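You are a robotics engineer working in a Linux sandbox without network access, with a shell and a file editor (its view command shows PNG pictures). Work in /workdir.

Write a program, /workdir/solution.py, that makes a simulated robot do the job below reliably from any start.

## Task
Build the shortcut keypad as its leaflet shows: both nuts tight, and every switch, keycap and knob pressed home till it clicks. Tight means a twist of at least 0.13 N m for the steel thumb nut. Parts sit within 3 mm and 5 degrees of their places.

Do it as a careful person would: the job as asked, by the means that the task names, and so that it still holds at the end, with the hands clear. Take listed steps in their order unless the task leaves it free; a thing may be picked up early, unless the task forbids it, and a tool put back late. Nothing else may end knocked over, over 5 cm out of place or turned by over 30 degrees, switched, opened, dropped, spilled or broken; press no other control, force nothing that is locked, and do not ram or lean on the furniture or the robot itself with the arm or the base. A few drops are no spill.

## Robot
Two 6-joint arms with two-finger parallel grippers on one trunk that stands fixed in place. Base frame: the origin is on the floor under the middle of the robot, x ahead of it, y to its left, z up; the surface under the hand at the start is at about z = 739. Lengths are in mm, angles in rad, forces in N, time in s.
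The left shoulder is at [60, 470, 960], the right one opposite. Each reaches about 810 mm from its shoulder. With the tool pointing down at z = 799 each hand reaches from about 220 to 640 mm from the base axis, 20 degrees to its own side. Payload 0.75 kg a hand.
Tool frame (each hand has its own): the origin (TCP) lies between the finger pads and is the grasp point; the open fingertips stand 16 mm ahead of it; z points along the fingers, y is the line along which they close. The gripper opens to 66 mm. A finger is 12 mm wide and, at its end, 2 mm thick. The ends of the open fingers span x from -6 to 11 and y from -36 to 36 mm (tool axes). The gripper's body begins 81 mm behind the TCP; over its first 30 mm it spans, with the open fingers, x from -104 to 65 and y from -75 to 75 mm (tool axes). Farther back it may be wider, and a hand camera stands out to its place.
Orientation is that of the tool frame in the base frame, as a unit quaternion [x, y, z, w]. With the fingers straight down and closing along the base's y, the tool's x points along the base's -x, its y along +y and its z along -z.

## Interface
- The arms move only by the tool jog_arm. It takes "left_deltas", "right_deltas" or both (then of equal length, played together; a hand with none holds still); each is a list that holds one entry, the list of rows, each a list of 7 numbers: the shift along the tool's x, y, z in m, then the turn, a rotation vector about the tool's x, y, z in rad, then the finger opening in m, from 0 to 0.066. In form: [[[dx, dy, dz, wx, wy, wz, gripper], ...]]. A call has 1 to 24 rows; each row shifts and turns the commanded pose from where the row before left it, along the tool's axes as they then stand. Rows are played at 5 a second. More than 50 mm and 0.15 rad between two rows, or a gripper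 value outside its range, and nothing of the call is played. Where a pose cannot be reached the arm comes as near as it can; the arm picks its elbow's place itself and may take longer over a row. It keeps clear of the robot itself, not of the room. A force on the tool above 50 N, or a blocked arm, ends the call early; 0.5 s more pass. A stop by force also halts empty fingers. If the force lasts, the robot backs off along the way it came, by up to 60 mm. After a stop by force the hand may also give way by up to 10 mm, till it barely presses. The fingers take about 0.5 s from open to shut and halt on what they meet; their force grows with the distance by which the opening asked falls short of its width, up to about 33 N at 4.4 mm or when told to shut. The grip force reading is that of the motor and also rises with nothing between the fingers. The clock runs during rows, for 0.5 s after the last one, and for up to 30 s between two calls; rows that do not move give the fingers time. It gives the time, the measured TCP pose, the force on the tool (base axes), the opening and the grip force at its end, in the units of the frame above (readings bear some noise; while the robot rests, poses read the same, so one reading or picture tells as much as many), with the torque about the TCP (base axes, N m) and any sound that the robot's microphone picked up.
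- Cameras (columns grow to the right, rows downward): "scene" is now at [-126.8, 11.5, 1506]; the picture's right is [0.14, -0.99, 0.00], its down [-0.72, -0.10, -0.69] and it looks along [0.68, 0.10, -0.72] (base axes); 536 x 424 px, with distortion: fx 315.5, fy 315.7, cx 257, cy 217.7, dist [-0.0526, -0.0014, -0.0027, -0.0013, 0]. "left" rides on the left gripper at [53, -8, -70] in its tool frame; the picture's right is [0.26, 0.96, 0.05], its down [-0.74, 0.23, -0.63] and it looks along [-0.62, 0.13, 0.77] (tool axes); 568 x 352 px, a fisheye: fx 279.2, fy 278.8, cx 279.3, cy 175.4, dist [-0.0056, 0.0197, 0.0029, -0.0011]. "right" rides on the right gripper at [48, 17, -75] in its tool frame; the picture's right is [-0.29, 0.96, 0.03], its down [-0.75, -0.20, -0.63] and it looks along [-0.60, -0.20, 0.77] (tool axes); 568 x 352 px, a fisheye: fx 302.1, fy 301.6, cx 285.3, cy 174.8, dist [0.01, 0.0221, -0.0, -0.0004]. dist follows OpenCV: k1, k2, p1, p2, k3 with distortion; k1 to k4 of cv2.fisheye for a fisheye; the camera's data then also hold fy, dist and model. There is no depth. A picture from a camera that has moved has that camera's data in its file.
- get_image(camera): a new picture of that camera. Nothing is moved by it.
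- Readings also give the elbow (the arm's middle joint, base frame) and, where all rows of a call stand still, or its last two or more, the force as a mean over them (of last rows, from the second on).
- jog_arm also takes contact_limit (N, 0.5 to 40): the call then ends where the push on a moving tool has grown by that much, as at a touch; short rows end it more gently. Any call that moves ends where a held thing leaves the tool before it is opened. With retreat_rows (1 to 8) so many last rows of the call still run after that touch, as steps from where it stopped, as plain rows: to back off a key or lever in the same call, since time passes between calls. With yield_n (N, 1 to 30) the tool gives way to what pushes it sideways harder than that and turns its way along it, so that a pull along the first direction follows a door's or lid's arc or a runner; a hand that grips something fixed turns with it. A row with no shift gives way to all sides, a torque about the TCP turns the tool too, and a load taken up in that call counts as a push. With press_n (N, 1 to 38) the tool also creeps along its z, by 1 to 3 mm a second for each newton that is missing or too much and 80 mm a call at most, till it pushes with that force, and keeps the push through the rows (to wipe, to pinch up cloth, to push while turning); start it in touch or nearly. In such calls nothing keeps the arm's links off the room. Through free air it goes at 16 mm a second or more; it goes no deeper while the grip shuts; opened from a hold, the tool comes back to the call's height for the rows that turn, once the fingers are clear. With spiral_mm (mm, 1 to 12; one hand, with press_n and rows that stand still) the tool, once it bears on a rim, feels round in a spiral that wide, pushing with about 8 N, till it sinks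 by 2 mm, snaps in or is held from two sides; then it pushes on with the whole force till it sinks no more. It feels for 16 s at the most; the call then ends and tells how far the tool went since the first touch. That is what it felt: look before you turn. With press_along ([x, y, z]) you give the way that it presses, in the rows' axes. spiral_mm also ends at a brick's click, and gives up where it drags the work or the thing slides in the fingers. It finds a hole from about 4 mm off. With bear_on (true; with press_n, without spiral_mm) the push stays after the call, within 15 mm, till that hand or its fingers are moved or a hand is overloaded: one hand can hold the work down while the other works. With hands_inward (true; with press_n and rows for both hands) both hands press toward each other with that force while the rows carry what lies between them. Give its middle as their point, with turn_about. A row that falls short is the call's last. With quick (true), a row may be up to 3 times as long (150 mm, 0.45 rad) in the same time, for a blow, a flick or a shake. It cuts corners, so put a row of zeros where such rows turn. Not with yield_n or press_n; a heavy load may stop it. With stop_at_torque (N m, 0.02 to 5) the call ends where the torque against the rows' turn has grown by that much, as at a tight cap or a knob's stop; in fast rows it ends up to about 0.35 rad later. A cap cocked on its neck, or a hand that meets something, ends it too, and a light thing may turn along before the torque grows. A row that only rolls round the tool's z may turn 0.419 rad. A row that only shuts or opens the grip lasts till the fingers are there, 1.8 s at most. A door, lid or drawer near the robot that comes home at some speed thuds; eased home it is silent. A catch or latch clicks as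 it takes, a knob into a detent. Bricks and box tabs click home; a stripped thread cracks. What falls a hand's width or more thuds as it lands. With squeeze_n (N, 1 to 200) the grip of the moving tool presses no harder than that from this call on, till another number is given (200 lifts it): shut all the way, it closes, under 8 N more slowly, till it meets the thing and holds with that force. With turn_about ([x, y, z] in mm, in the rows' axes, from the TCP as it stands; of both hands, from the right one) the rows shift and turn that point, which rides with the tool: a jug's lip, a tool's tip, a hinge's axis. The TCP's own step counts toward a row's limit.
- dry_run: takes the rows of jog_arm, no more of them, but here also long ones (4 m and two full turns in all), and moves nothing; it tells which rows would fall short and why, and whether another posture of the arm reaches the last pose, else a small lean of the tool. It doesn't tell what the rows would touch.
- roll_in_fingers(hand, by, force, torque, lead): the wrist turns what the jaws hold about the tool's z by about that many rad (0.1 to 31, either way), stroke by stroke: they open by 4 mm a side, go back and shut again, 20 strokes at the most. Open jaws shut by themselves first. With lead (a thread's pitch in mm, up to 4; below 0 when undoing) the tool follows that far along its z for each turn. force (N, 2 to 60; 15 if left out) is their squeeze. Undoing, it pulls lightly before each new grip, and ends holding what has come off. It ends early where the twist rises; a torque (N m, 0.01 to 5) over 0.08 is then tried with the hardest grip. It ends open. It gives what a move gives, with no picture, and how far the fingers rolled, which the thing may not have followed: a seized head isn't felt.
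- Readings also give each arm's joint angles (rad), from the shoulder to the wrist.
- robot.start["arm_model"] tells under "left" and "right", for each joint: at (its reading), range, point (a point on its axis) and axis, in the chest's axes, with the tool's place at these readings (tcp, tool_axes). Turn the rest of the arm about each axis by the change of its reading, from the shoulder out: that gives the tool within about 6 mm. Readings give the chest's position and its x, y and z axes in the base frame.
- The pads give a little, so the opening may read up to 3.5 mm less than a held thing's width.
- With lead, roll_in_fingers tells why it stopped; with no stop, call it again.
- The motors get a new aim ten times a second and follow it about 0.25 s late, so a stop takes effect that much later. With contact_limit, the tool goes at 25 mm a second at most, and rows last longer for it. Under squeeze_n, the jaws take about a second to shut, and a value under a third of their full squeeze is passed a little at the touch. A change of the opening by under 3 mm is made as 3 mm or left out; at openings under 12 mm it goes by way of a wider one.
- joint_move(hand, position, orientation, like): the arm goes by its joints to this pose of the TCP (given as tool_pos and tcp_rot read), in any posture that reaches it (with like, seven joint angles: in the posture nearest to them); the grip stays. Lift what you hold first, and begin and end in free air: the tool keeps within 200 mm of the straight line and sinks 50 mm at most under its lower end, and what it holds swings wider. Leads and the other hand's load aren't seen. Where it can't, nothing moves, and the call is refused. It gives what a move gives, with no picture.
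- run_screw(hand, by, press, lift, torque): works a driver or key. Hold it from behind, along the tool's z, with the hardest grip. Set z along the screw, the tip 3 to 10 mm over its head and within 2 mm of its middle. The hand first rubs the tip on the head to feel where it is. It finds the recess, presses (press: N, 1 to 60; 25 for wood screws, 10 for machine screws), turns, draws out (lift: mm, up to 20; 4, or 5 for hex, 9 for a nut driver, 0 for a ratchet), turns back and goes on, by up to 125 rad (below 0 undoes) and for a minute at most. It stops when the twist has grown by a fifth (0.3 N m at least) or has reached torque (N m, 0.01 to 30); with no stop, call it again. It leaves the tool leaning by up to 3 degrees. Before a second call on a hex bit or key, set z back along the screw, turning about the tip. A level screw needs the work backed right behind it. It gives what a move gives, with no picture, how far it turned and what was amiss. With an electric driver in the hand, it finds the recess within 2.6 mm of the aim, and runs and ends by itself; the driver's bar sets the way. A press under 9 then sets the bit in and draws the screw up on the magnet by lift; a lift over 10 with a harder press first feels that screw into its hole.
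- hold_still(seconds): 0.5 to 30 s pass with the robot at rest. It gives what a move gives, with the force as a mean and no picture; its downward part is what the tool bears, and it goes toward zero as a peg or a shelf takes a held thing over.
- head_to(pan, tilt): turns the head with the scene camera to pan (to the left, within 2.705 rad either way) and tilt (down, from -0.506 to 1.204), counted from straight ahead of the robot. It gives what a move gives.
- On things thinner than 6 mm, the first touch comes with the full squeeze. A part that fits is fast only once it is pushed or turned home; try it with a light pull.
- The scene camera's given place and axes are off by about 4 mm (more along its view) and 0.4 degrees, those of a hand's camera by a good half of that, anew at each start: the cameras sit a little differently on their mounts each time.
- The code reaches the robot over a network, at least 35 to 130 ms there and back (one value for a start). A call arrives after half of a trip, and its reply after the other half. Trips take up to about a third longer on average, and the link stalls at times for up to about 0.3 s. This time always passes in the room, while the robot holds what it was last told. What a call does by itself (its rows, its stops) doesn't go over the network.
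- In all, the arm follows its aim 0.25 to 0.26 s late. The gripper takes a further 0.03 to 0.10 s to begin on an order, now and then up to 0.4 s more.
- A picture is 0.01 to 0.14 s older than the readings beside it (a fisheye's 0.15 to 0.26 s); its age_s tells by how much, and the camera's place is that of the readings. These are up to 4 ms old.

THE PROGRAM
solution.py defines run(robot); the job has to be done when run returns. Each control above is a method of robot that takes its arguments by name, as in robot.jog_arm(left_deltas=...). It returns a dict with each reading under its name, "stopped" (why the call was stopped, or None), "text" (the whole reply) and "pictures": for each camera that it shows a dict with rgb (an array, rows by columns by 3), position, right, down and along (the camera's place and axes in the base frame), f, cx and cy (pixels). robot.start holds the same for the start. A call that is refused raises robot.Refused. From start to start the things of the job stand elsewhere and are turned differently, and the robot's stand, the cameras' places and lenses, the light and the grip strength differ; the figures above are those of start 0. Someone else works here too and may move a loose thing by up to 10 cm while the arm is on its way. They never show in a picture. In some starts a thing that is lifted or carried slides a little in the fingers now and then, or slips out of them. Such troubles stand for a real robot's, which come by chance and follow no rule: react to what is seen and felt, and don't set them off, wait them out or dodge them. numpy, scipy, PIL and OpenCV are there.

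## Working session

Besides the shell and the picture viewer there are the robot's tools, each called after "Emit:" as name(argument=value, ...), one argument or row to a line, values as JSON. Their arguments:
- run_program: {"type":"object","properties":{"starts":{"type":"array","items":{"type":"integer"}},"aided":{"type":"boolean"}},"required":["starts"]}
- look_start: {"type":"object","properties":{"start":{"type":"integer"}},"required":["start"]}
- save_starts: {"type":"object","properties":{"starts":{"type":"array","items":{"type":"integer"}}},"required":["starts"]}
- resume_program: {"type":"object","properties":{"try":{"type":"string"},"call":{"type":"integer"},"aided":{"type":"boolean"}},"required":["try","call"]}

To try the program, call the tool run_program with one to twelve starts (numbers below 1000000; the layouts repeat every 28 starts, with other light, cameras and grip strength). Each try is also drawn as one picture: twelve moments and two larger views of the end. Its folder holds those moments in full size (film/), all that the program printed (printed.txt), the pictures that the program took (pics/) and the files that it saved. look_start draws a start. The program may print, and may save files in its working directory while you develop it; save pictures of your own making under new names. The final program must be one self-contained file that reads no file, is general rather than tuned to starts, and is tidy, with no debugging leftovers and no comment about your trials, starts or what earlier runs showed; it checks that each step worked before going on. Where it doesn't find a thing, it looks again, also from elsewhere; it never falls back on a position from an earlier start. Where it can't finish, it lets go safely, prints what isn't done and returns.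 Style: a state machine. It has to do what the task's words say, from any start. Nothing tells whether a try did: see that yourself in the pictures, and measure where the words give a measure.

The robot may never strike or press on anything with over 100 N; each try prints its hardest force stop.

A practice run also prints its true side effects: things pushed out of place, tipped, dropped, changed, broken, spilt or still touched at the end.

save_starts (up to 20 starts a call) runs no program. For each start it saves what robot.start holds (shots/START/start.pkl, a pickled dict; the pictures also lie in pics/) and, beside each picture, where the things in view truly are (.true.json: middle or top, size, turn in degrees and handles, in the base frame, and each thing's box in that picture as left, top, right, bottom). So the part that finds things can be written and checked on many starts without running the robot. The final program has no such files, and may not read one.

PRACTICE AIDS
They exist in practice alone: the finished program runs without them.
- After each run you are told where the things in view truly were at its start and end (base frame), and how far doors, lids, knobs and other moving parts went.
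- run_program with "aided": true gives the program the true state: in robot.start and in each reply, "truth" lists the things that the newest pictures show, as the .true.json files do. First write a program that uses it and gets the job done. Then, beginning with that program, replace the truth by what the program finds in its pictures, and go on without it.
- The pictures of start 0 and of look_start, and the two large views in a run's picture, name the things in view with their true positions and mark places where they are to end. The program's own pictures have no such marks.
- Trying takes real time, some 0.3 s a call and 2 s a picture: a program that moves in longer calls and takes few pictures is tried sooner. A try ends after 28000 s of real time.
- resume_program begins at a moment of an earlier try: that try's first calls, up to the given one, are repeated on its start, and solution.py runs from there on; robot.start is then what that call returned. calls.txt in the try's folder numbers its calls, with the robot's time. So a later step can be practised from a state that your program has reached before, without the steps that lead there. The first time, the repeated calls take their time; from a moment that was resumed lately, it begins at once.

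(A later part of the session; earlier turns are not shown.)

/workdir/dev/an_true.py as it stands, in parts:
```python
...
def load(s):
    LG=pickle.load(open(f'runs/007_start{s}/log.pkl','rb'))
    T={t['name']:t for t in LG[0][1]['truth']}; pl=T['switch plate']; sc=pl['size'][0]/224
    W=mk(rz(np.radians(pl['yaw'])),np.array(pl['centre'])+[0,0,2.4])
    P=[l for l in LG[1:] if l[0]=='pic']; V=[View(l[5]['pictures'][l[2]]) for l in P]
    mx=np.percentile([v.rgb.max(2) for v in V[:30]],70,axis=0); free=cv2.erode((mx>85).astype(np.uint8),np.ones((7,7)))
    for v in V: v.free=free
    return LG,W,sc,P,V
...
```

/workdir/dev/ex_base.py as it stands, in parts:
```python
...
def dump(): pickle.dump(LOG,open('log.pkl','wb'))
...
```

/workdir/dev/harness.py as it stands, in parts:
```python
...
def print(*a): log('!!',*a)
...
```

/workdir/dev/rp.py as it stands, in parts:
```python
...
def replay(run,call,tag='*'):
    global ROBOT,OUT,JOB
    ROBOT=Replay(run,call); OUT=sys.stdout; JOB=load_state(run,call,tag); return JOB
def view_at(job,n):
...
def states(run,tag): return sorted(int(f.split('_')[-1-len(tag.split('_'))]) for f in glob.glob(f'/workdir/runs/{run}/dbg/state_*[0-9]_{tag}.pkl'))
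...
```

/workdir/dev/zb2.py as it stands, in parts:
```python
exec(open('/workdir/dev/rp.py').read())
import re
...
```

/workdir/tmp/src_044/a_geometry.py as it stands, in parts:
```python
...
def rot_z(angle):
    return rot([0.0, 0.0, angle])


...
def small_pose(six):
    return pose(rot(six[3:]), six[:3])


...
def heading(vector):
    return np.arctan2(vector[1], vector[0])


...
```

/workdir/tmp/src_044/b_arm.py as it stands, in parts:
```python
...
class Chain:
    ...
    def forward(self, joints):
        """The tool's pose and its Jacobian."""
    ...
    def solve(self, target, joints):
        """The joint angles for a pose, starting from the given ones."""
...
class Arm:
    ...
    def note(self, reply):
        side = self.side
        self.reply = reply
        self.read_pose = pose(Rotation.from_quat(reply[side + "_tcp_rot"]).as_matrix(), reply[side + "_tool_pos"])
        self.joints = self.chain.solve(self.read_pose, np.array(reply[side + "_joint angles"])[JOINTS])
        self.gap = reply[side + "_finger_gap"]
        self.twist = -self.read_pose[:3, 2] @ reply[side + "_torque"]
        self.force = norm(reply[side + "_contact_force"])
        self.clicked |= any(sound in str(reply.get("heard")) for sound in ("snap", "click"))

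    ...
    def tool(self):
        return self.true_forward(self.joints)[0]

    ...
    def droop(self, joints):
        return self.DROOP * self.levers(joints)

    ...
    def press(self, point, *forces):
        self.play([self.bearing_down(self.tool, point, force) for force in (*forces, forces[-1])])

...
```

```bash
cd /workdir && sed -i 's/OUT=sys.stdout; JOB/OUT=sys.stdout if os.environ.get("V") else open(os.devnull,"w"); JOB/' dev/rp.py && cat > tmp/t.py <<'EOF'
exec(open('/workdir/dev/rp.py').read())
rows=pickle.load(open('tmp/press.pkl','rb')); out=[]
for run,st,nm,side,z,q in rows:
    if len(q)<4: continue
    n0=max(n for n in states(run,st) if n<q[0,7]); j=replay(run,n0,st); C=ROBOT.C; arm=next(a for a in j.cell.arms if a.side==side); cmd=arm.command; aim=arm.aim; seq=[]
    for n in range(n0+1,int(q[-1,7])+1):
        if C[n][0]!='jog_arm': continue
        for r in C[n][1].get(side+'_deltas',[[]])[0]: cmd=cmd@small_pose(np.r_[np.array(r[:3])*1000,r[3:6]]); aim=arm.chain.solve(cmd,aim)
        arm.note(C[n][2])
        if n>=q[0,7]-1:
            W=np.r_[C[n][2][side+'_contact_force'],1000*np.array(C[n][2][side+'_torque'])]; T,J=arm.chain.forward(arm.joints); R=rot_z(-heading(T[:3,3]-arm.chain.shoulder))
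            seq.append(np.r_[(aim-arm.joints+arm.droop(arm.joints))[[1,2,4]]*1000,-(J.T@W)[[1,2,4]]/1000,(R@W[:3])[[0,2]],(R@W[3:])[1]/1000,arm.joints[[1,2,4]]*1000,(R@arm.tool[:3,2])[0]])
    out.append((run,st,nm,np.array(seq)))
pickle.dump(out,open('tmp/press2.pkl','wb'))
for run,st,nm,s in out:
    if run[-2:]=='35' and nm in('switch7','switch4') or run[-2:]=='36' and nm=='keycap3':
        s[:,9:12]-=s[0,9:12]; builtins.print(run,st,nm); builtins.print(s.round(1))
EOF
python3 tmp/t.py
```

```text
044_start35 PRESS switch4
[[ 38.8  18.3  15.4   7.    6.9   2.5  11.    7.9  -0.3   0.    0.    0.    0.5]
 [ 55.   23.   25.7  11.   10.7   3.6  17.6  13.   -0.1  -2.7   5.6   2.7   0.5]
 [ 70.9  27.4  34.2  15.3  14.1   4.8  20.9  18.9  -0.4  -7.8  15.8   6.    0.5]
 [ 81.4  42.   35.4  18.5  16.8   5.4  24.3  23.3  -0.5 -10.2  20.3  15.9   0.5]
 [ 24.4   2.6   3.4   4.5   2.8   0.6   1.1   7.1  -0.2 -11.7  26.1  15.1   0.5]]
044_start35 PUSH_HOME switch4
[[ 29.9   3.8   0.6   6.1   3.7   0.7   2.4   9.8   0.1   0.    0.    0.    0.2]
 [ 41.8  17.2   7.3   8.2   4.6   0.8   0.6  13.3  -0.2  -0.2  -0.1   5.7   0.2]
 [ 57.6  20.9  22.   12.6   9.8   3.6  14.7  16.8  -0.1  -2.6   4.3   2.7   0.2]
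 [ 71.8  28.2  26.1  16.3  14.3   5.9  27.1  19.9   0.1  -5.9  10.3   1.7   0.2]
 [ 83.6  34.2  28.6  19.6  16.4   6.4  28.6  24.9   0.   -7.7  18.6   4.4   0.2]
 [ 26.8   4.6   4.1   1.3  -1.7  -1.9 -11.6   5.4  -0.2  -8.8  21.5   2.5   0.2]]
044_start35 PRESS switch7
[[41.6 22.6 14.6  7.   3.9  1.  -0.7 10.6 -0.4  0.   0.   0.   0.4]
 [57.9 29.8 28.2 13.  11.5  5.3 21.3 13.9 -0.3 -0.7  0.2  6.1  0.4]
 [74.7 36.8 28.1 15.7 11.   4.  10.8 20.8 -0.7 -3.6  2.9 24.7  0.4]
 [91.7 39.9 37.6 22.3 18.6  7.8 31.5 25.8 -0.4 -9.3 11.5 44.1  0.3]
 [25.6  9.2 -3.2  3.   0.8 -0.4 -5.   6.  -0.2 -9.7 11.4 50.5  0.3]]
044_start36 PRESS keycap3
[[35.  16.4 10.2  6.9  4.8  1.3  3.5 11.6 -0.3  0.   0.   0.   0.2]
 [47.  25.4 10.8  9.6  6.9  1.9  5.6 15.9 -0.3  0.7 -1.2  3.1  0.2]
 [59.2 29.8 19.4 13.7 11.8  3.7 15.9 21.1 -0.   0.7  0.6  1.8  0.2]
 [71.7 34.1 23.8 15.9 13.1  4.  16.1 25.  -0.2 -0.1  5.5  0.3  0.2]
 [22.9  8.6 -0.   5.9  3.5  0.5  1.3 11.3  0.2 -0.8  5.3  1.3  0.2]]
044_start36 PUSH_HOME keycap3
[[ 31.    7.1  -6.9   4.2   1.2  -0.8  -3.6   9.5   0.1   0.    0.    0.   -0. ]
 [ 36.6  16.   -0.9   7.9   3.2  -0.5  -4.   15.9  -0.3   0.6  -0.8   2.   -0. ]
 [ 49.5  20.1   2.8  12.1   9.1   2.1  11.8  20.    0.3  -0.1   1.1  -0.8  -0. ]
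 [ 61.7  26.2   2.5  15.   10.7   2.2  12.2  25.5   0.2  -1.6   4.4  -4.4   0. ]
 [ 71.8  32.7   4.8  19.1  13.9   3.1  16.5  31.9   0.2  -1.5   8.2 -11.1   0. ]
 [ 23.9   6.9   2.    5.6   2.6  -0.3  -1.1  11.3   0.1  -1.9   8.4 -10.8   0. ]]
```

```bash
cd /workdir && wc -l src/*.py && cat src/a_geometry.py src/b_arm.py
```

```text
   133 src/a_geometry.py
   342 src/b_arm.py
    98 src/c_shapes.py
   139 src/d_parts.py
   176 src/e_vision.py
    41 src/e_vision2.py
   105 src/f_things.py
   183 src/f_world.py
   225 src/g_cell.py
   551 src/h_job.py
  1993 total
"""Builds the shortcut keypad from its leaflet with two soft arms and their cameras.

Lengths are in mm, angles in rad, poses are 4 x 4 matrices in the base frame.
"""
import enum
import itertools

import cv2
import numpy as np
from scipy.linalg import block_diag
from scipy.optimize import linear_sum_assignment
from scipy.spatial.transform import Rotation

# ---------------------------------------------------------------- geometry

UP = np.array([0.0, 0.0, 1.0])
TOOL_DOWN = np.diag([-1.0, 1.0, -1.0])


def rot(vector):
    return cv2.Rodrigues(np.asarray(vector, float))[0]


def rot_z(angle):
    return rot([0.0, 0.0, angle])


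def rotvec(matrix):
    axis = 0.5 * np.array([matrix[2, 1] - matrix[1, 2], matrix[0, 2] - matrix[2, 0], matrix[1, 0] - matrix[0, 1]])
    sine, cosine = norm(axis), 0.5 * (np.trace(matrix[:3, :3]) - 1)
    if cosine < -0.99:
        return Rotation.from_matrix(matrix[:3, :3]).as_rotvec()
    return axis * (np.arctan2(sine, cosine) / sine if sine > 1e-12 else 1.0)


def pose(rotation=None, position=(0, 0, 0)):
    result = np.eye(4)
    if rotation is not None:
        result[:3, :3] = rotation
    result[:3, 3] = position
    return result


def small_pose(six):
    return pose(rot(six[3:]), six[:3])


def pose_vector(frame):
    return np.r_[frame[:3, 3], rotvec(frame)]


def inverse(frame):
    return pose(frame[:3, :3].T, -frame[:3, :3].T @ frame[:3, 3])


def apply(frame, points):
    return np.asarray(points, float) @ frame[:3, :3].T + frame[:3, 3]


def shifted(frame, shift):
    return pose(frame[:3, :3], frame[:3, 3] + shift)


def raised(frame, height):
    return shifted(frame, UP * height)


def resized(frame, factor):
    return pose(frame[:3, :3], frame[:3, 3] * factor)


def turned(frame, count):
    """The pose and its equals after each of so many parts of a full turn about its z."""
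    return [frame @ pose(rot_z(2 * np.pi * i / count)) for i in range(count)]


def norm(vectors):
    return np.linalg.norm(vectors, axis=-1)


def unit(vectors):
    return vectors / np.maximum(norm(vectors), 1e-12)[..., None]


def wrap(angle, period=2 * np.pi):
    return (angle + period / 2) % period - period / 2


def heading(vector):
    return np.arctan2(vector[1], vector[0])


def yaw_of(frame):
    return heading(frame[:3, 0])


def tilt_of(frame):
    return np.arccos(np.clip(frame[2, 2], -1, 1))


def level(position, yaw):
    return pose(rot_z(yaw), position)


def hand(yaw, lean=0.0):
    """The tool's rotation when its camera faces along yaw and its fingers lean that way from straight down."""
    return rot_z(yaw) @ rot([0.0, -lean, 0.0]) @ TOOL_DOWN


def placed(rotation, own_point, point):
    """The pose with this rotation that puts a point of its own on the given one."""
    return pose(rotation, point - rotation @ np.asarray(own_point, float))


def swing_between(first, second):
    return unit(np.cross(first, second)) * np.arccos(np.clip(first @ second, -1, 1))


def spaced(limit, step):
    return np.arange(-round(limit / step), round(limit / step) + 1) * step


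def cheapest(options):
    """The option whose first entry, its cost, is least."""
    return min(options, key=lambda option: option[0])


def derivative(function, steps):
    """The value of a function of a change, at no change, and its Jacobian there."""
    value = function(np.zeros(len(steps)))
    return value, np.stack([(function(step) - value) / step.sum() for step in np.diag(steps)], -1)


# ---------------------------------------------------------------- estimation

class Estimate:
    """One Kalman filter for the parts' scale, the arms' errors and the things' poses."""

    def __init__(self):
        self.covariance = np.zeros((0, 0))
        self.owners = []
        self.scale = 0.97
        self.block = self.add(self, [0.04])

    def add(self, owner, sigmas):
        self.covariance = block_diag(self.covariance, np.diag(np.square(sigmas)))
        self.owners.append(owner)
        return np.arange(len(self.covariance) - len(sigmas), len(self.covariance))

    def correct(self, change):
        self.scale *= 1 + change[0]

    def loosen(self, block, sigmas, kept=1.0):
        """Keeps only a share of what ties these values to the rest, and adds doubt to them."""
        self.covariance[block] *= kept
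        self.covariance[:, block] *= kept
        self.covariance[block, block] += np.square(sigmas)

    def spread(self, jacobian):
        return jacobian @ self.covariance @ jacobian.T

    def update(self, jacobian, missing, before, after):
        """Brings a function of the state to a measured value, as its covariance shrinks from before to after."""
        gain = np.linalg.solve(before, jacobian @ self.covariance).T
        self.covariance -= gain @ (before - after) @ gain.T
        self.covariance = (self.covariance + self.covariance.T) / 2
        for _ in range(2):
            change = gain @ missing()
            for owner in self.owners:
                owner.correct(change[owner.block])


# ---------------------------------------------------------------- arms

JOINTS = [0, 1, 3, 4, 5, 6]
UPPER_ARM, FOREARM = 305.9, 300.0
WRIST = 200.0          # from the wrist's centre to the TCP
REACH = 594.0          # from the shoulder to the wrist's centre, with the elbow still bent
LOWEST_ELBOW = 53.0    # over the shoulder, near the end of that joint
ROLL = 2.5             # how far the last joint is turned either way
WIDE = 66.0
PINCH = np.array([3.8, 0.0, 15.7])     # midway between the fingertips, in the tool's frame


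class Trouble(Exception):
    """A step did not work out; the state machine decides how to go on."""


class Chain:
    """The kinematics of one arm."""

    def __init__(self, model, chest):
        self.zero = np.array(model["at"])[JOINTS]
        self.limits = (np.array(model["range"])[JOINTS] + [0.005, -0.005]).T
        self.points = np.array(model["point"])[JOINTS] + chest
        self.axes = unit(np.array(model["axis"])[JOINTS])
        self.tool = pose(Rotation.from_matrix(np.array(model["tool_axes"]).T).as_matrix(), model["tcp"] + chest)
        self.shoulder = self.points[1]
        self.sign = np.sign(self.shoulder[1])
        self.reach = REACH

    def forward(self, joints):
        """The tool's pose and its Jacobian."""
        turn, shift = np.eye(3), np.zeros(3)
        axes, points = np.empty((6, 3)), np.empty((6, 3))
        for i in range(6):
            axes[i], points[i] = turn @ self.axes[i], turn @ self.points[i] + shift
            turn = turn @ rot(self.axes[i] * (joints[i] - self.zero[i]))
            shift = points[i] - turn @ self.points[i]
        tool = pose(turn, shift) @ self.tool
        return tool, np.vstack([np.cross(axes, tool[:3, 3] - points).T, axes.T])

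    def solve(self, target, joints):
        """The joint angles for a pose, starting from the given ones."""
        weights = np.array([1, 1, 1, WRIST, WRIST, WRIST])
        for _ in range(40):
            tool, jacobian = self.forward(joints)
            error = weights * np.r_[target[:3, 3] - tool[:3, 3], rotvec(target[:3, :3] @ tool[:3, :3].T)]
            if np.abs(error).max() < 0.01:
                break
            jacobian = jacobian * weights[:, None]
            step = np.linalg.solve(jacobian.T @ jacobian + 4 * np.eye(6), jacobian.T @ error)
            joints = joints + step * min(1.0, 0.4 / np.abs(step).max())
        return joints

    def to_wrist(self, tool):
        return tool[:3, 3] - WRIST * tool[:3, 2] - self.shoulder

    def unfold(self, tool):
        """A pose's swing from straight down, the bearing of its wrist, and its yaw counted from that bearing."""
        swing, bearing = swing_between(-UP, tool[:3, 2]), heading(self.to_wrist(tool))
        return swing, bearing, wrap(heading(-rot(-swing) @ tool[:3, 0]) - bearing)

    def between(self, start, end, step, ease=False):
        """Poses along the straight line, turning the way round that the wrist allows."""
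        ends = []
        for tool in (start, end):
            swing, bearing, roll = self.unfold(tool)
            ends.append(np.r_[tool[:3, 3], swing, bearing + roll])
        change = ends[1] - ends[0]
        length, left, stride = max(norm(change[:3]), 250 * norm(change[3:]), 1e-6), [0.0], 1.5 if ease else step
        while left[-1] + 1.2 * min(stride, step) < length:
            left.append(left[-1] + min(stride, step))
            stride *= 2.4
        return [pose(rot(at[3:6]) @ hand(at[6]), at[:3]) for at in ends[1] - np.outer(left[::-1], change / length)]

    def pulled_in(self, tool):
        """The pose, shifted level toward the shoulder if it is too far out."""
        wrist = self.to_wrist(tool)
        excess = norm(wrist[:2]) - np.sqrt((self.reach + 3) ** 2 - wrist[2] ** 2)
        return shifted(tool, -unit(wrist * [1, 1, 0]) * max(excess, 0))

    def strain(self, tool):
        """How awkward a pose is for the arm: 0 at ease, infinite out of reach."""
        wrist = self.to_wrist(tool)
        length, bearing = norm(wrist), heading(wrist)
        if length > self.reach or norm(wrist[:2]) < 150 or abs(bearing) > 1.7:
            return np.inf
        dip = np.arccos((FOREARM ** 2 + length ** 2 - UPPER_ARM ** 2) / (2 * FOREARM * length)) - np.arcsin(wrist[2] / length)
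        elbow = wrist[2] + FOREARM * np.sin(dip) - LOWEST_ELBOW
        on_forearm = (rot_z(bearing) @ rot([0, dip, 0])).T @ tool[:3, :3]
        twist, roll = heading(-on_forearm[:0:-1, 2]), heading(-on_forearm[0])
        if not 0.35 < np.arccos(on_forearm[0, 2]) < 2.05 or abs(twist) > 1.4 or abs(roll) > 2.8 or elbow < 0:
            return np.inf
        return (max(0.0, length + 45 - self.reach) / 60) ** 2 + 0.02 * abs(roll) + max(0.0, 0.4 - elbow / 30)


class Arm:
    """One arm, steered by its true pose. Its joints stick, so the command has to lead them by their slack."""

    SLACK = np.array([2.6, 5.1, 4.2, 1.3, 3.1, 2.4]) * 1e-3
    DROOP = np.array([0.0, 27.6, 9.7, 75.0, 41.0, 0.0]) * 1e-3
    STIFFNESS = np.array([43, 265, 227, 78, 37, 10.4]) * 1e3       # N mm a radian
    TRIMMING = [1, 3, 4, 5]        # the joints that make small corrections
    FOLDING = np.array([0, -0.5, 1, 0, -0.5, 0])       # how they go with the elbow when the wrist comes nearer
    OFFSET, SAG, DRIFT, MOUNT = np.arange(24).reshape(4, 6)
    DOUBT = np.r_[np.array([20, 20, 20, 50, 35, 45, 0, 10, 6, 45, 22, 0, 0.6, 0.6, 0.8, 1.5, 1.2, 1.2]) * 1e-3,
                  2.0, 2.0, 3.0, 0.004, 0.004, 0.004]

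    def __init__(self, robot, side, estimate):
        self.robot, self.side, self.estimate = robot, side, estimate
        self.chain = Chain(robot.start["arm_model"][side], np.round(robot.start["chest position"]))
        self.errors = np.zeros(24)
        self.block = estimate.add(self, self.DOUBT)
        self.clicked, self.partner = False, None
        self.note(robot.start)
        self.bracket = inverse(self.read_pose) @ camera_pose(robot.start["pictures"][side])
        self.believe(self.joints - 0.75 * self.droop(self.joints))
        self.last_seen_from = self.joints
        self.opening = WIDE

    def correct(self, change):
        self.errors = self.errors + change
        self.chain.reach = REACH - 60 * self.errors[2]

    def note(self, reply):
        side = self.side
        self.reply = reply
        self.read_pose = pose(Rotation.from_quat(reply[side + "_tcp_rot"]).as_matrix(), reply[side + "_tool_pos"])
        self.joints = self.chain.solve(self.read_pose, np.array(reply[side + "_joint angles"])[JOINTS])
        self.gap = reply[side + "_finger_gap"]
        self.twist = -self.read_pose[:3, 2] @ reply[side + "_torque"]
        self.force = norm(reply[side + "_contact_force"])
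        self.clicked |= any(sound in str(reply.get("heard")) for sound in ("snap", "click"))

    def note_picture(self, picture):
        """The small errors that depend on the posture fade as the arm moves on."""
        self.joints = self.chain.solve(camera_pose(picture) @ inverse(self.bracket), self.joints)
        kept = np.exp(-0.005 - norm(self.joints - self.last_seen_from) / 0.8)
        self.errors[self.DRIFT] *= kept
        self.estimate.loosen(self.block[self.DRIFT], self.DOUBT[self.DRIFT] * np.sqrt(1 - kept ** 2), kept)
        self.last_seen_from = self.joints

    def levers(self, joints):
        """How much the hand's weight bears on each joint."""
        tool, motion = self.chain.forward(joints)
        return -(motion[2] - 0.74 * WRIST * np.cross(motion[3:].T, tool[:3, 2])[:, 2]) / 500

    def joint_error(self, joints):
        return self.errors[self.OFFSET] + self.errors[self.DRIFT] + self.errors[self.SAG] * self.levers(joints)

    def true_forward(self, joints):
        return self.chain.forward(joints + self.joint_error(joints))

    @property
    def tool(self):
        return self.true_forward(self.joints)[0]

    @property
    def mount(self):
        return self.bracket @ small_pose(self.errors[self.MOUNT])

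    def droop(self, joints):
        return self.DROOP * self.levers(joints)

    def aim_for(self, joints, lead):
        """The aim that draws the joints to these angles; lead is 1 or -1 for a joint that has to move that way."""
        droop = self.droop(joints)
        return joints - droop + np.clip(lead, -1, 1) * (self.SLACK + 0.56 * np.abs(droop))

    def believe(self, aim, learning=0.2):
        """The robot doesn't tell its commanded pose; this sets where it is taken to be."""
        self.aim, self.command, self.learning = aim, self.chain.forward(aim)[0], learning

    def rows_to(self, aim, opening):
        """The rows that bring the command to these joint angles."""
        step = pose_vector(inverse(self.command) @ self.chain.forward(aim.clip(*self.chain.limits))[0]) * (aim is not self.aim)
        if norm(step[:3]) > 48 or norm(step[3:]) > 0.145:
            return self.rows_to((self.aim + aim) / 2, opening) + self.rows_to(aim, opening)
        step = np.r_[step[:3].round(1), step[3:].round(4)]
        self.command, self.aim, self.opening = self.command @ small_pose(step), aim, float(np.clip(opening, 0, WIDE))
        return [[*(step[:3] / 1000).tolist(), *step[3:].tolist(), self.opening / 1000]]

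    def jog(self, rows, partner_rows=None):
        """After a stop, or where a row fell short, the robot has set its command anew."""
        moving = {self: rows, self.partner: partner_rows}
        try:
            reply = self.robot.jog_arm(**{arm.side + "_deltas": [own] for arm, own in moving.items() if own})
        except self.robot.Refused as refusal:
            reply = {**self.reply, "stopped": str(refusal)}
        for arm, own in moving.items():
            arm.note(reply)
            if reply["stopped"] or own and "out of reach" in reply["text"]:
                arm.believe(arm.joints - 0.5 * arm.droop(arm.joints), 1.0)
        if reply["stopped"]:
            raise Trouble(f"the {self.side} arm was stopped: {reply['stopped']}")

    def play(self, aims, opening=None):
        opening, aims = self.opening if opening is None else opening, list(aims)
        while aims:
            rows = []
            while aims and len(rows) <= 20:
                rows += self.rows_to(aims.pop(0), opening)
            self.jog(rows)

    @property
    def roll_left(self):
        """How far the tool can still roll clockwise."""
        return ROLL + self.chain.sign * self.joints[5]

    def roll(self, angle):
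        """Rolls the tool about its z, which the last joint does alone."""
        count = max(1, int(np.ceil(abs(angle) / 0.41)))
        turn = round(angle / count, 4)
        self.believe(self.chain.solve(self.command @ pose(rot_z(count * turn)),
                                      self.aim - np.eye(6)[5] * self.chain.sign * count * turn), self.learning)
        self.jog([[0, 0, 0, 0, 0, turn, self.opening / 1000]] * count)

    def aims_along(self, tools):
        """The aims that lead the tool through these poses, and the joint angles that it should end at."""
        joints, aims, lead = self.joints, [], np.zeros(6)
        for tool in tools:
            true = self.chain.solve(self.chain.pulled_in(tool), joints + self.joint_error(joints))
            last, joints = joints, true - self.joint_error(true)
            lead = np.clip(lead + (joints - last) / 0.002, -1, 1)
            aims.append(self.aim_for(joints, lead))
        return aims + aims[-1:], joints

    def move(self, *targets, step=30.0, opening=None, free=True):
        """Goes through the poses on straight lines. In free air, what the joints end up short by is learnt."""
        aims, joints = self.aims_along(tool for start, end in zip((self.tool, *targets), targets)
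                                       for tool in self.chain.between(start, end, step, end is targets[-1]))
        self.play(aims, opening)
        if free:
            self.believe(self.aim + self.learning * np.clip(self.joints - joints, -0.03, 0.03))

    def miss(self, target, point):
        """How far a point of the tool is from where the target pose has it, and the turn about z that is missing."""
        tool = self.tool
        return np.r_[apply(target, point) - apply(tool, point), rotvec(target[:3, :3] @ tool[:3, :3].T)[2]]

    def motion(self, point):
        """The Jacobian of a point of the tool."""
        tool, motion = self.true_forward(self.joints)
        motion[:3] += np.cross(motion[3:].T, tool[:3, :3] @ point).T
        return motion

    def trim(self, point):
        """The joint steps that make up for each part of a miss."""
        steps = np.zeros((6, 4))
        steps[self.TRIMMING] = np.linalg.inv(self.motion(point)[[0, 1, 2, 5]][:, self.TRIMMING])
        return steps

    def settle(self, target, point=PINCH, aside=0.7, height=1.0, tries=6, across=np.inf):
        """Trims the pose with as few joints as will do. Across is the line along which the fingers close."""
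        for _ in range(tries):
            if norm(swing_between(self.tool[:3, 2], target[:3, 2])) > 0.03:
                self.move(target, step=6)
            miss = self.miss(target, point)
            if norm(miss[:2]) < aside and abs(miss[2]) < height and abs(miss[:2] @ target[:2, 1]) < across:
                return True
            miss[2] *= abs(miss[2]) > 0.7 * height
            step = self.trim(point) @ miss
            step[1] *= miss[2] != 0
            wanted = self.joints + step
            self.play([self.aim_for(wanted, step / [1, 5e-4, 1, 2e-3, 2e-3, 2e-3])] * 2)
            error = self.joints - wanted
            self.believe(self.aim + 0.3 * error * (np.abs(step) > 5e-4) + error[2] * self.FOLDING)
        return False

    def bearing_down(self, target, point, force):
        """The aim with which a point of the tool, at its place in the target pose, pushes straight down."""
        joints = self.joints + self.trim(point) @ self.miss(target, point)
        torques = -self.motion(point)[2] * force
        return self.aim_for(joints, torques / 200) + torques / self.STIFFNESS

    def press(self, point, *forces):
        self.play([self.bearing_down(self.tool, point, force) for force in (*forces, forces[-1])])

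    def peck(self, target, point, lift):
        """Lifts a point of the tool over its place in the target pose and lets it sink through there, barely pushing."""
        joints = self.joints + self.trim(point) @ self.miss(raised(target, lift), point)
        above = self.aim_for(joints, (joints - self.joints) / 0.002)
        heights = [*np.arange(lift - 1, -3, -1.0), -3, -3]
        self.play([above, above] + [self.bearing_down(raised(target, z), point, 0.5 + 0.5 * (z < -1.5)) for z in heights])

    def feel_about(self, target, point, depth, zigzag, sweep, roll=0.0):
        """Bears lightly on a rim and moves the wrist to and fro, so that a point of the tool finds its hole."""
        trim = self.trim(point)
        joints = self.joints + trim @ self.miss(target, point)
        middle = self.aim_for(joints, np.eye(6)[1]) + [0, -trim[1, 2] * depth, 0.001 * depth, 0, 0, 0]
        strokes = [middle + [0, 0, 0, sweep * along, zigzag * (-1) ** i, roll * along]
                   for i, along in enumerate(np.linspace(-1, 1, 9))]
        self.play([*np.repeat([middle, *strokes], 2, 0), middle])

    def grip(self, opening):
        self.play([self.aim], opening)
        return self.gap


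def camera_pose(picture):
    axes = np.stack([picture["right"], picture["down"], picture["along"]], 1)
    return pose(Rotation.from_matrix(axes).as_matrix(), picture["position"])
```

```bash
cd /workdir && cat src/g_cell.py
```

```text
# ---------------------------------------------------------------- the robot at its bench

class Cell:
    """The robot, what it knows of its workplace, and how it gets about there."""

    CRUISE = 72.0      # the fingertips' height over the bench on their way
    NUDGE = np.array([0.5, 0.5, 0.0, 0.0, 0.0, 0.005])          # what a touch may do to the keypad
    SLIP = np.array([0.3, 0.3, 0.3, 0.015, 0.015, 0.012])       # and to a thing in the fingers

    def __init__(self, robot):
        self.robot = robot
        self.estimate = Estimate()
        self.arms = [Arm(robot, side, self.estimate) for side in ("left", "right")]
        self.arms[1].partner, self.arms[0].partner = self.arms
        self.room = Room()
        self.keypad = Thing(base_shape(), pose(), self.estimate, np.ones(6))
        self.boards = {kind: Thing(kind.shape, pose(), self.estimate, np.ones(6)) for kind in BOARDS}
        self.part = Thing(None, pose(), self.estimate, np.ones(6))
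        self.palettes, self.sightings, self.surveys = {}, [], 0
        self.blocked = []       # poses that a hand could not get down to
        self.misses = []        # places where a hand found nothing to take

    # getting about

    def nearest_arm(self, point):
        return min(self.arms, key=lambda arm: norm(point - arm.chain.shoulder))

    def blocked_near(self, tool):
        return sum(norm(pose_vector(inverse(other) @ tool) / [15, 15, 15, 0.5, 0.5, 0.5]) < 1 for other in self.blocked)

    def cruising(self, arm, tool):
        return arm.chain.pulled_in(raised(tool, max(0.0, self.room.bench + self.CRUISE - apply(tool, PINCH)[2])))

    def go(self, arm, target, **options):
        """Goes up, across and down, by way of the open middle of the bench where the straight way is too tight."""
        start, end, hull = self.cruising(arm, arm.tool), self.cruising(arm, target), hand_points(WIDE)
        out, back = (arm.chain.pulled_in(shifted(tool, [np.clip(tool[0, 3], 320, 440) - tool[0, 3], 0, 0]))
                     for tool in (start, end))

        def tightness(route):
            return sum(self.room.intrusion(apply(tool, hull), 25) ** 2
                       for leg in zip(route, route[1:]) for tool in arm.chain.between(*leg, 25)[:-1])

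        route = min(([start, end], [start, out, end], [start, back, end], [start, out, back, end]), key=tightness)
        arm.move(*route, target, **options)

    def park(self, arm):
        home = pose(hand(0.0), [320, arm.chain.sign * 440, 900])
        if norm(arm.tool[:3, 3] - home[:3, 3]) > 60:
            self.go(arm, home, step=40) if self.room.bench else arm.move(home, step=40)

    def travel(self, arm, target, **options):
        self.park(arm.partner)
        self.go(arm, target, **options)

    # looking

    def look(self, arm):
        picture = self.robot.get_image(camera=arm.side)["pictures"][arm.side]
        arm.note_picture(picture)
        view = View(picture, arm)
        for sections in (FINGERTIP, FINGER_SHANK, FINGER_ROOT):
            for points in np.split(finger_pair(arm.gap, sections).points, 2):
                view.cover(apply(inverse(arm.mount), points))
        return view

    def view_of(self, point, distance, turn=0.0, lean=-0.1, slant=0.3, arm=None):
        """Looks at a point through the clear part of the picture, with the hand about as turned and leant as asked."""
        options, hull = [], hand_points(WIDE)
        arm = arm or self.nearest_arm(point)
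        eye, bearing = arm.mount[:3, 3], heading(point - arm.chain.shoulder)
        for yaw, more, farther in itertools.product(spaced(2.0, 0.4), np.arange(-0.4, 0.9, 0.08), (0.0, 0.4, 0.8)):
            ray = unit(np.array([-np.tan(slant + farther / 2), eye[1] / (eye[2] - PINCH[2]), 1]))
            tool = placed(hand(bearing + turn + yaw, lean + more), eye + distance * (1 + farther) * ray, point)
            strain = arm.chain.strain(tool)
            if strain < np.inf:
                cost = 0.3 * strain + abs(more) + 0.2 * abs(yaw) + 2 * farther + self.room.intrusion(apply(tool, hull), 25) / 10
                options.append((cost, tool))
        if not options:
            raise Trouble("a place is too far off to look at")
        self.travel(arm, self.cruising(arm, cheapest(options)[1]), opening=WIDE, step=35)
        return self.look(arm)

    def look_from_above(self):
        """Finds the big things with the head's camera, and with their help the errors of the arms."""
        for arm in self.arms:
            self.park(arm)
        self.robot.head_to(pan=0.0, tilt=0.9)
        picture = self.robot.get_image(camera="scene")["pictures"]["scene"]
        for thing, frame in zip((self.boards[CIRCUIT_BOARD], self.keypad, self.boards[PLATE]), find_boards(picture)):
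            tilt = 1e-4 if thing is self.keypad else 0.05
            thing.relocate(frame, [12, 10, 10, tilt, tilt, 0.05])
        self.room.bench = BENCH
        self.room.leaflet, self.room.leaflet_width = find_leaflet(picture, BENCH)
        for arm in self.arms:
            self.calibrate(arm)
        self.room.leaflet, self.room.leaflet_width = find_leaflet(picture, self.room.bench)

    def calibrate(self, arm):
        """Looks at a board and at the base with the wrist bent many ways, which shows the errors of the joints."""
        board = min(self.boards.values(), key=lambda thing: norm(thing.pose[:3, 3] - arm.chain.shoulder))
        poses = ((board, 0, 0, 0), (board, 0.9, 0, 0.4), (board, 2.2, 0.3, 0), (board, 1.2, -0.3, 0), (board, -1.2, 0, -0.4),
                 (board, -2.3, 0.1, 0.3), (self.keypad, -0.7, 0.2, 0), (self.keypad, 0.7, 0.3, 0))
        views = []
        for thing, roll, lean, side in poses:
            point = thing.pose[:3, 3]
            turn = rot_z(heading(point - arm.chain.shoulder)) @ rot([side, -lean, 0]) @ hand(roll)
            tool = self.cruising(arm, placed(turn, [-30, 0, 120], point))
            while self.room.intrusion(apply(tool, hand_points(WIDE)), 35) > 0 and tool[0, 3] > 400:
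                tool = shifted(tool, [-10, 0, 0])
            if arm.chain.strain(shifted(tool, -10 * unit(arm.chain.to_wrist(tool)))) < np.inf:
                self.travel(arm, tool, step=35)
                views.append(self.look(arm))
                self.track_big_things(views[-1])
        self.find_fingertips(View({**views[-1].lens, "rgb": np.mean([view.lens["rgb"] for view in views], 0)}, arm))

    def find_fingertips(self, view):
        """Sees where the fingertips are, in the mean of a hand's pictures: there nothing else has edges."""
        tips = finger_pair(view.arm.gap, FINGERTIP).outline_from(view.arm.mount[:3, 3], FINGERTIP[0][0] + 0.5)
        if not Thing(tips, pose(), self.estimate, [0.15, 0.15, 0.3, 0.002, 0.002, 0.002], view.arm, False).track(view):
            raise Trouble("a camera does not show its fingertips")

    def track_big_things(self, view):
        for thing in sorted((self.keypad, *self.boards.values()), key=lambda thing: norm(thing.in_camera(view)[:3, 3])):
            if norm(thing.in_camera(view)[:3, 3]) < 380:
                if thing.lead < 0.8:
                    thing.face_likelier_way(view)
                thing.track(view)
        self.room.bench = self.keypad.frame[2, 3] - FEET

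    def read_leaflet(self, arm):
        """Reads the keys' colours off the leaflet, and finds more nearly where it stands."""
        room = self.room
        for bearing in (0.0, -0.3 * arm.chain.sign, 0.2 * arm.chain.sign):
            guess = room.leaflet @ pose(position=DRAWING_PLACE * room.leaflet_width)
            view = self.view_of(guess[:3, 3], 230, bearing - heading(guess[:3, 3] - arm.chain.shoulder), 0.2, 0.75, arm)
            _, (fit,) = follow([view], drawing_shape(), guess, DRAWING_SCALE * room.leaflet_width, 80, spaced(0.06, 0.03),
                               [5, 5, 15, 0.03, 0.03, 0.03], sizes=1 + spaced(0.12, 0.03))
            if fit.support > 0.45 and fit.in_view > 0.9:
                self.palettes[arm] = Palette(view, fit.pose)
                return view
        raise Trouble("the leaflet can't be read")

    def survey(self, thorough):
        """Looks the bench over for parts, each time from other places; if thorough, also for tipped ones and on the keypad."""
        room, views, number = self.room, [], self.surveys
        aside, turn = ([0, 0], [25, 50], [-25, -50])[number % 3], (0.0, 0.8, -0.8, 1.6)[number % 4]
        self.surveys += 1
        for row, y in enumerate((-360, -180, 0, 180, 360)):
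            for x in (250, 350, 450, 550, 660)[::(-1) ** row]:
                views.append(self.view_of(np.array([x + aside[0], y + aside[1], room.bench]), 240, turn))
                self.track_big_things(views[-1])
            if row % 2 and views[-1].arm not in self.palettes:
                views.append(self.read_leaflet(views[-1].arm))
        if number == 0:
            self.place_leaflet(views)
        spots = [np.r_[spot, room.bench] for spot in room.map(views)]
        spots = [spot for spot in spots if self.is_open(spot)]
        if thorough and not self.boards:
            spots += [self.keypad.at(x, y, PLATE_TOP)[:3, 3] for x in spaced(96, 24) for y in spaced(20, 20)]
        found = [Sighting(views, spot, self.estimate.scale, self.palettes, thorough) for spot in spots]
        earlier, self.sightings = self.sightings, []
        for sighting in sorted(found, key=lambda sighting: sighting.doubt) + earlier:
            if sighting.doubt < 1.05 and not any(other.is_at(sighting.position) for other in self.sightings):
                self.sightings.append(sighting)

    def place_leaflet(self, views):
        room = self.room
        shape = mark(oblong(room.leaflet_width, 300, 0, y=150), 6)
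        shape = shape.part(shape.points[:, 1] < 160)

        def shown(view):
            return view.shows(view.pixels(apply(inverse(view.camera) @ room.leaflet, shape.points))[None]).mean()

        room.leaflet, _ = follow(sorted(views, key=shown)[:-7:-1], shape, room.leaflet, 1.0, 35, spaced(0.02, 0.02),
                                 [10, 10, 10, 0.003, 0.03, 0.02], 4.0)

    def covers(self, thing, spot):
        return (np.abs(apply(inverse(thing.pose), spot)[:2]) < self.estimate.scale * np.array([112, 28])).all()

    def is_open(self, spot):
        """Whether a loose part can lie there in the open."""
        covered = any(self.covers(thing, spot) for thing in (self.keypad, *self.boards.values()))
        near = norm(spot - self.nearest_arm(spot).chain.shoulder) < 790 and abs(spot[1]) < 520
        return near and not covered and self.room.intrusion(spot[None] + 9 * UP, -10) == 0

    def inspect(self, position):
        """Takes a close look at what lies there, from two sides."""
        views = [self.view_of(position + 8 * UP, 160, turn) for turn in (-0.5, 0.5)]
        spot = np.r_[position[:2], self.room.bench + PLATE_TOP * self.covers(self.keypad, position)]
        sighting = Sighting(views, spot, self.estimate.scale, self.palettes, True)
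        self.forget(position)
        self.forget(sighting.position)
        self.sightings.append(sighting)
        return sighting

    def forget(self, position):
        self.sightings = [sighting for sighting in self.sightings if not sighting.is_at(position)]

    def locate(self, thing):
        """Finds the keypad or a board again, which someone may have moved."""
        loose = np.array([1, 1, 0, 0, 0, 1]) if thing is self.keypad else np.ones(6)
        for turn in (0.0, 0.8, -0.8):
            view = self.view_of(thing.pose[:3, 3], 260, turn)
            if thing.watch(view, self.NUDGE):
                return
            thing.loosen(loose * [35, 35, 8, 0.03, 0.03, 0.25])
            if thing.track(view, 0.5, 0.4):
                thing.watch(self.view_of(thing.pose[:3, 3], 220, turn + 0.7), self.NUDGE)
                return
        raise Trouble("a big part is not to be found")

    def look_at_work(self, arm, held=None, keypad=True):
        """Sees how the held thing sits in the fingers, and where the keypad is."""
        view = self.look(arm)
        if held:
            held.watch(view, self.SLIP, support=0.4, in_view=0.15)
            view.cover(apply(held.in_camera(view), held.shape.points))
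        if keypad and not self.keypad.watch(view, self.NUDGE, support=0.4, in_view=0.05):
            raise Trouble("the keypad is not where it was")

    def outline(self, frame, margin, height=0.0):
        return apply(frame, oblong(236 * self.estimate.scale + 2 * margin, 68 * self.estimate.scale + 2 * margin, height))
```

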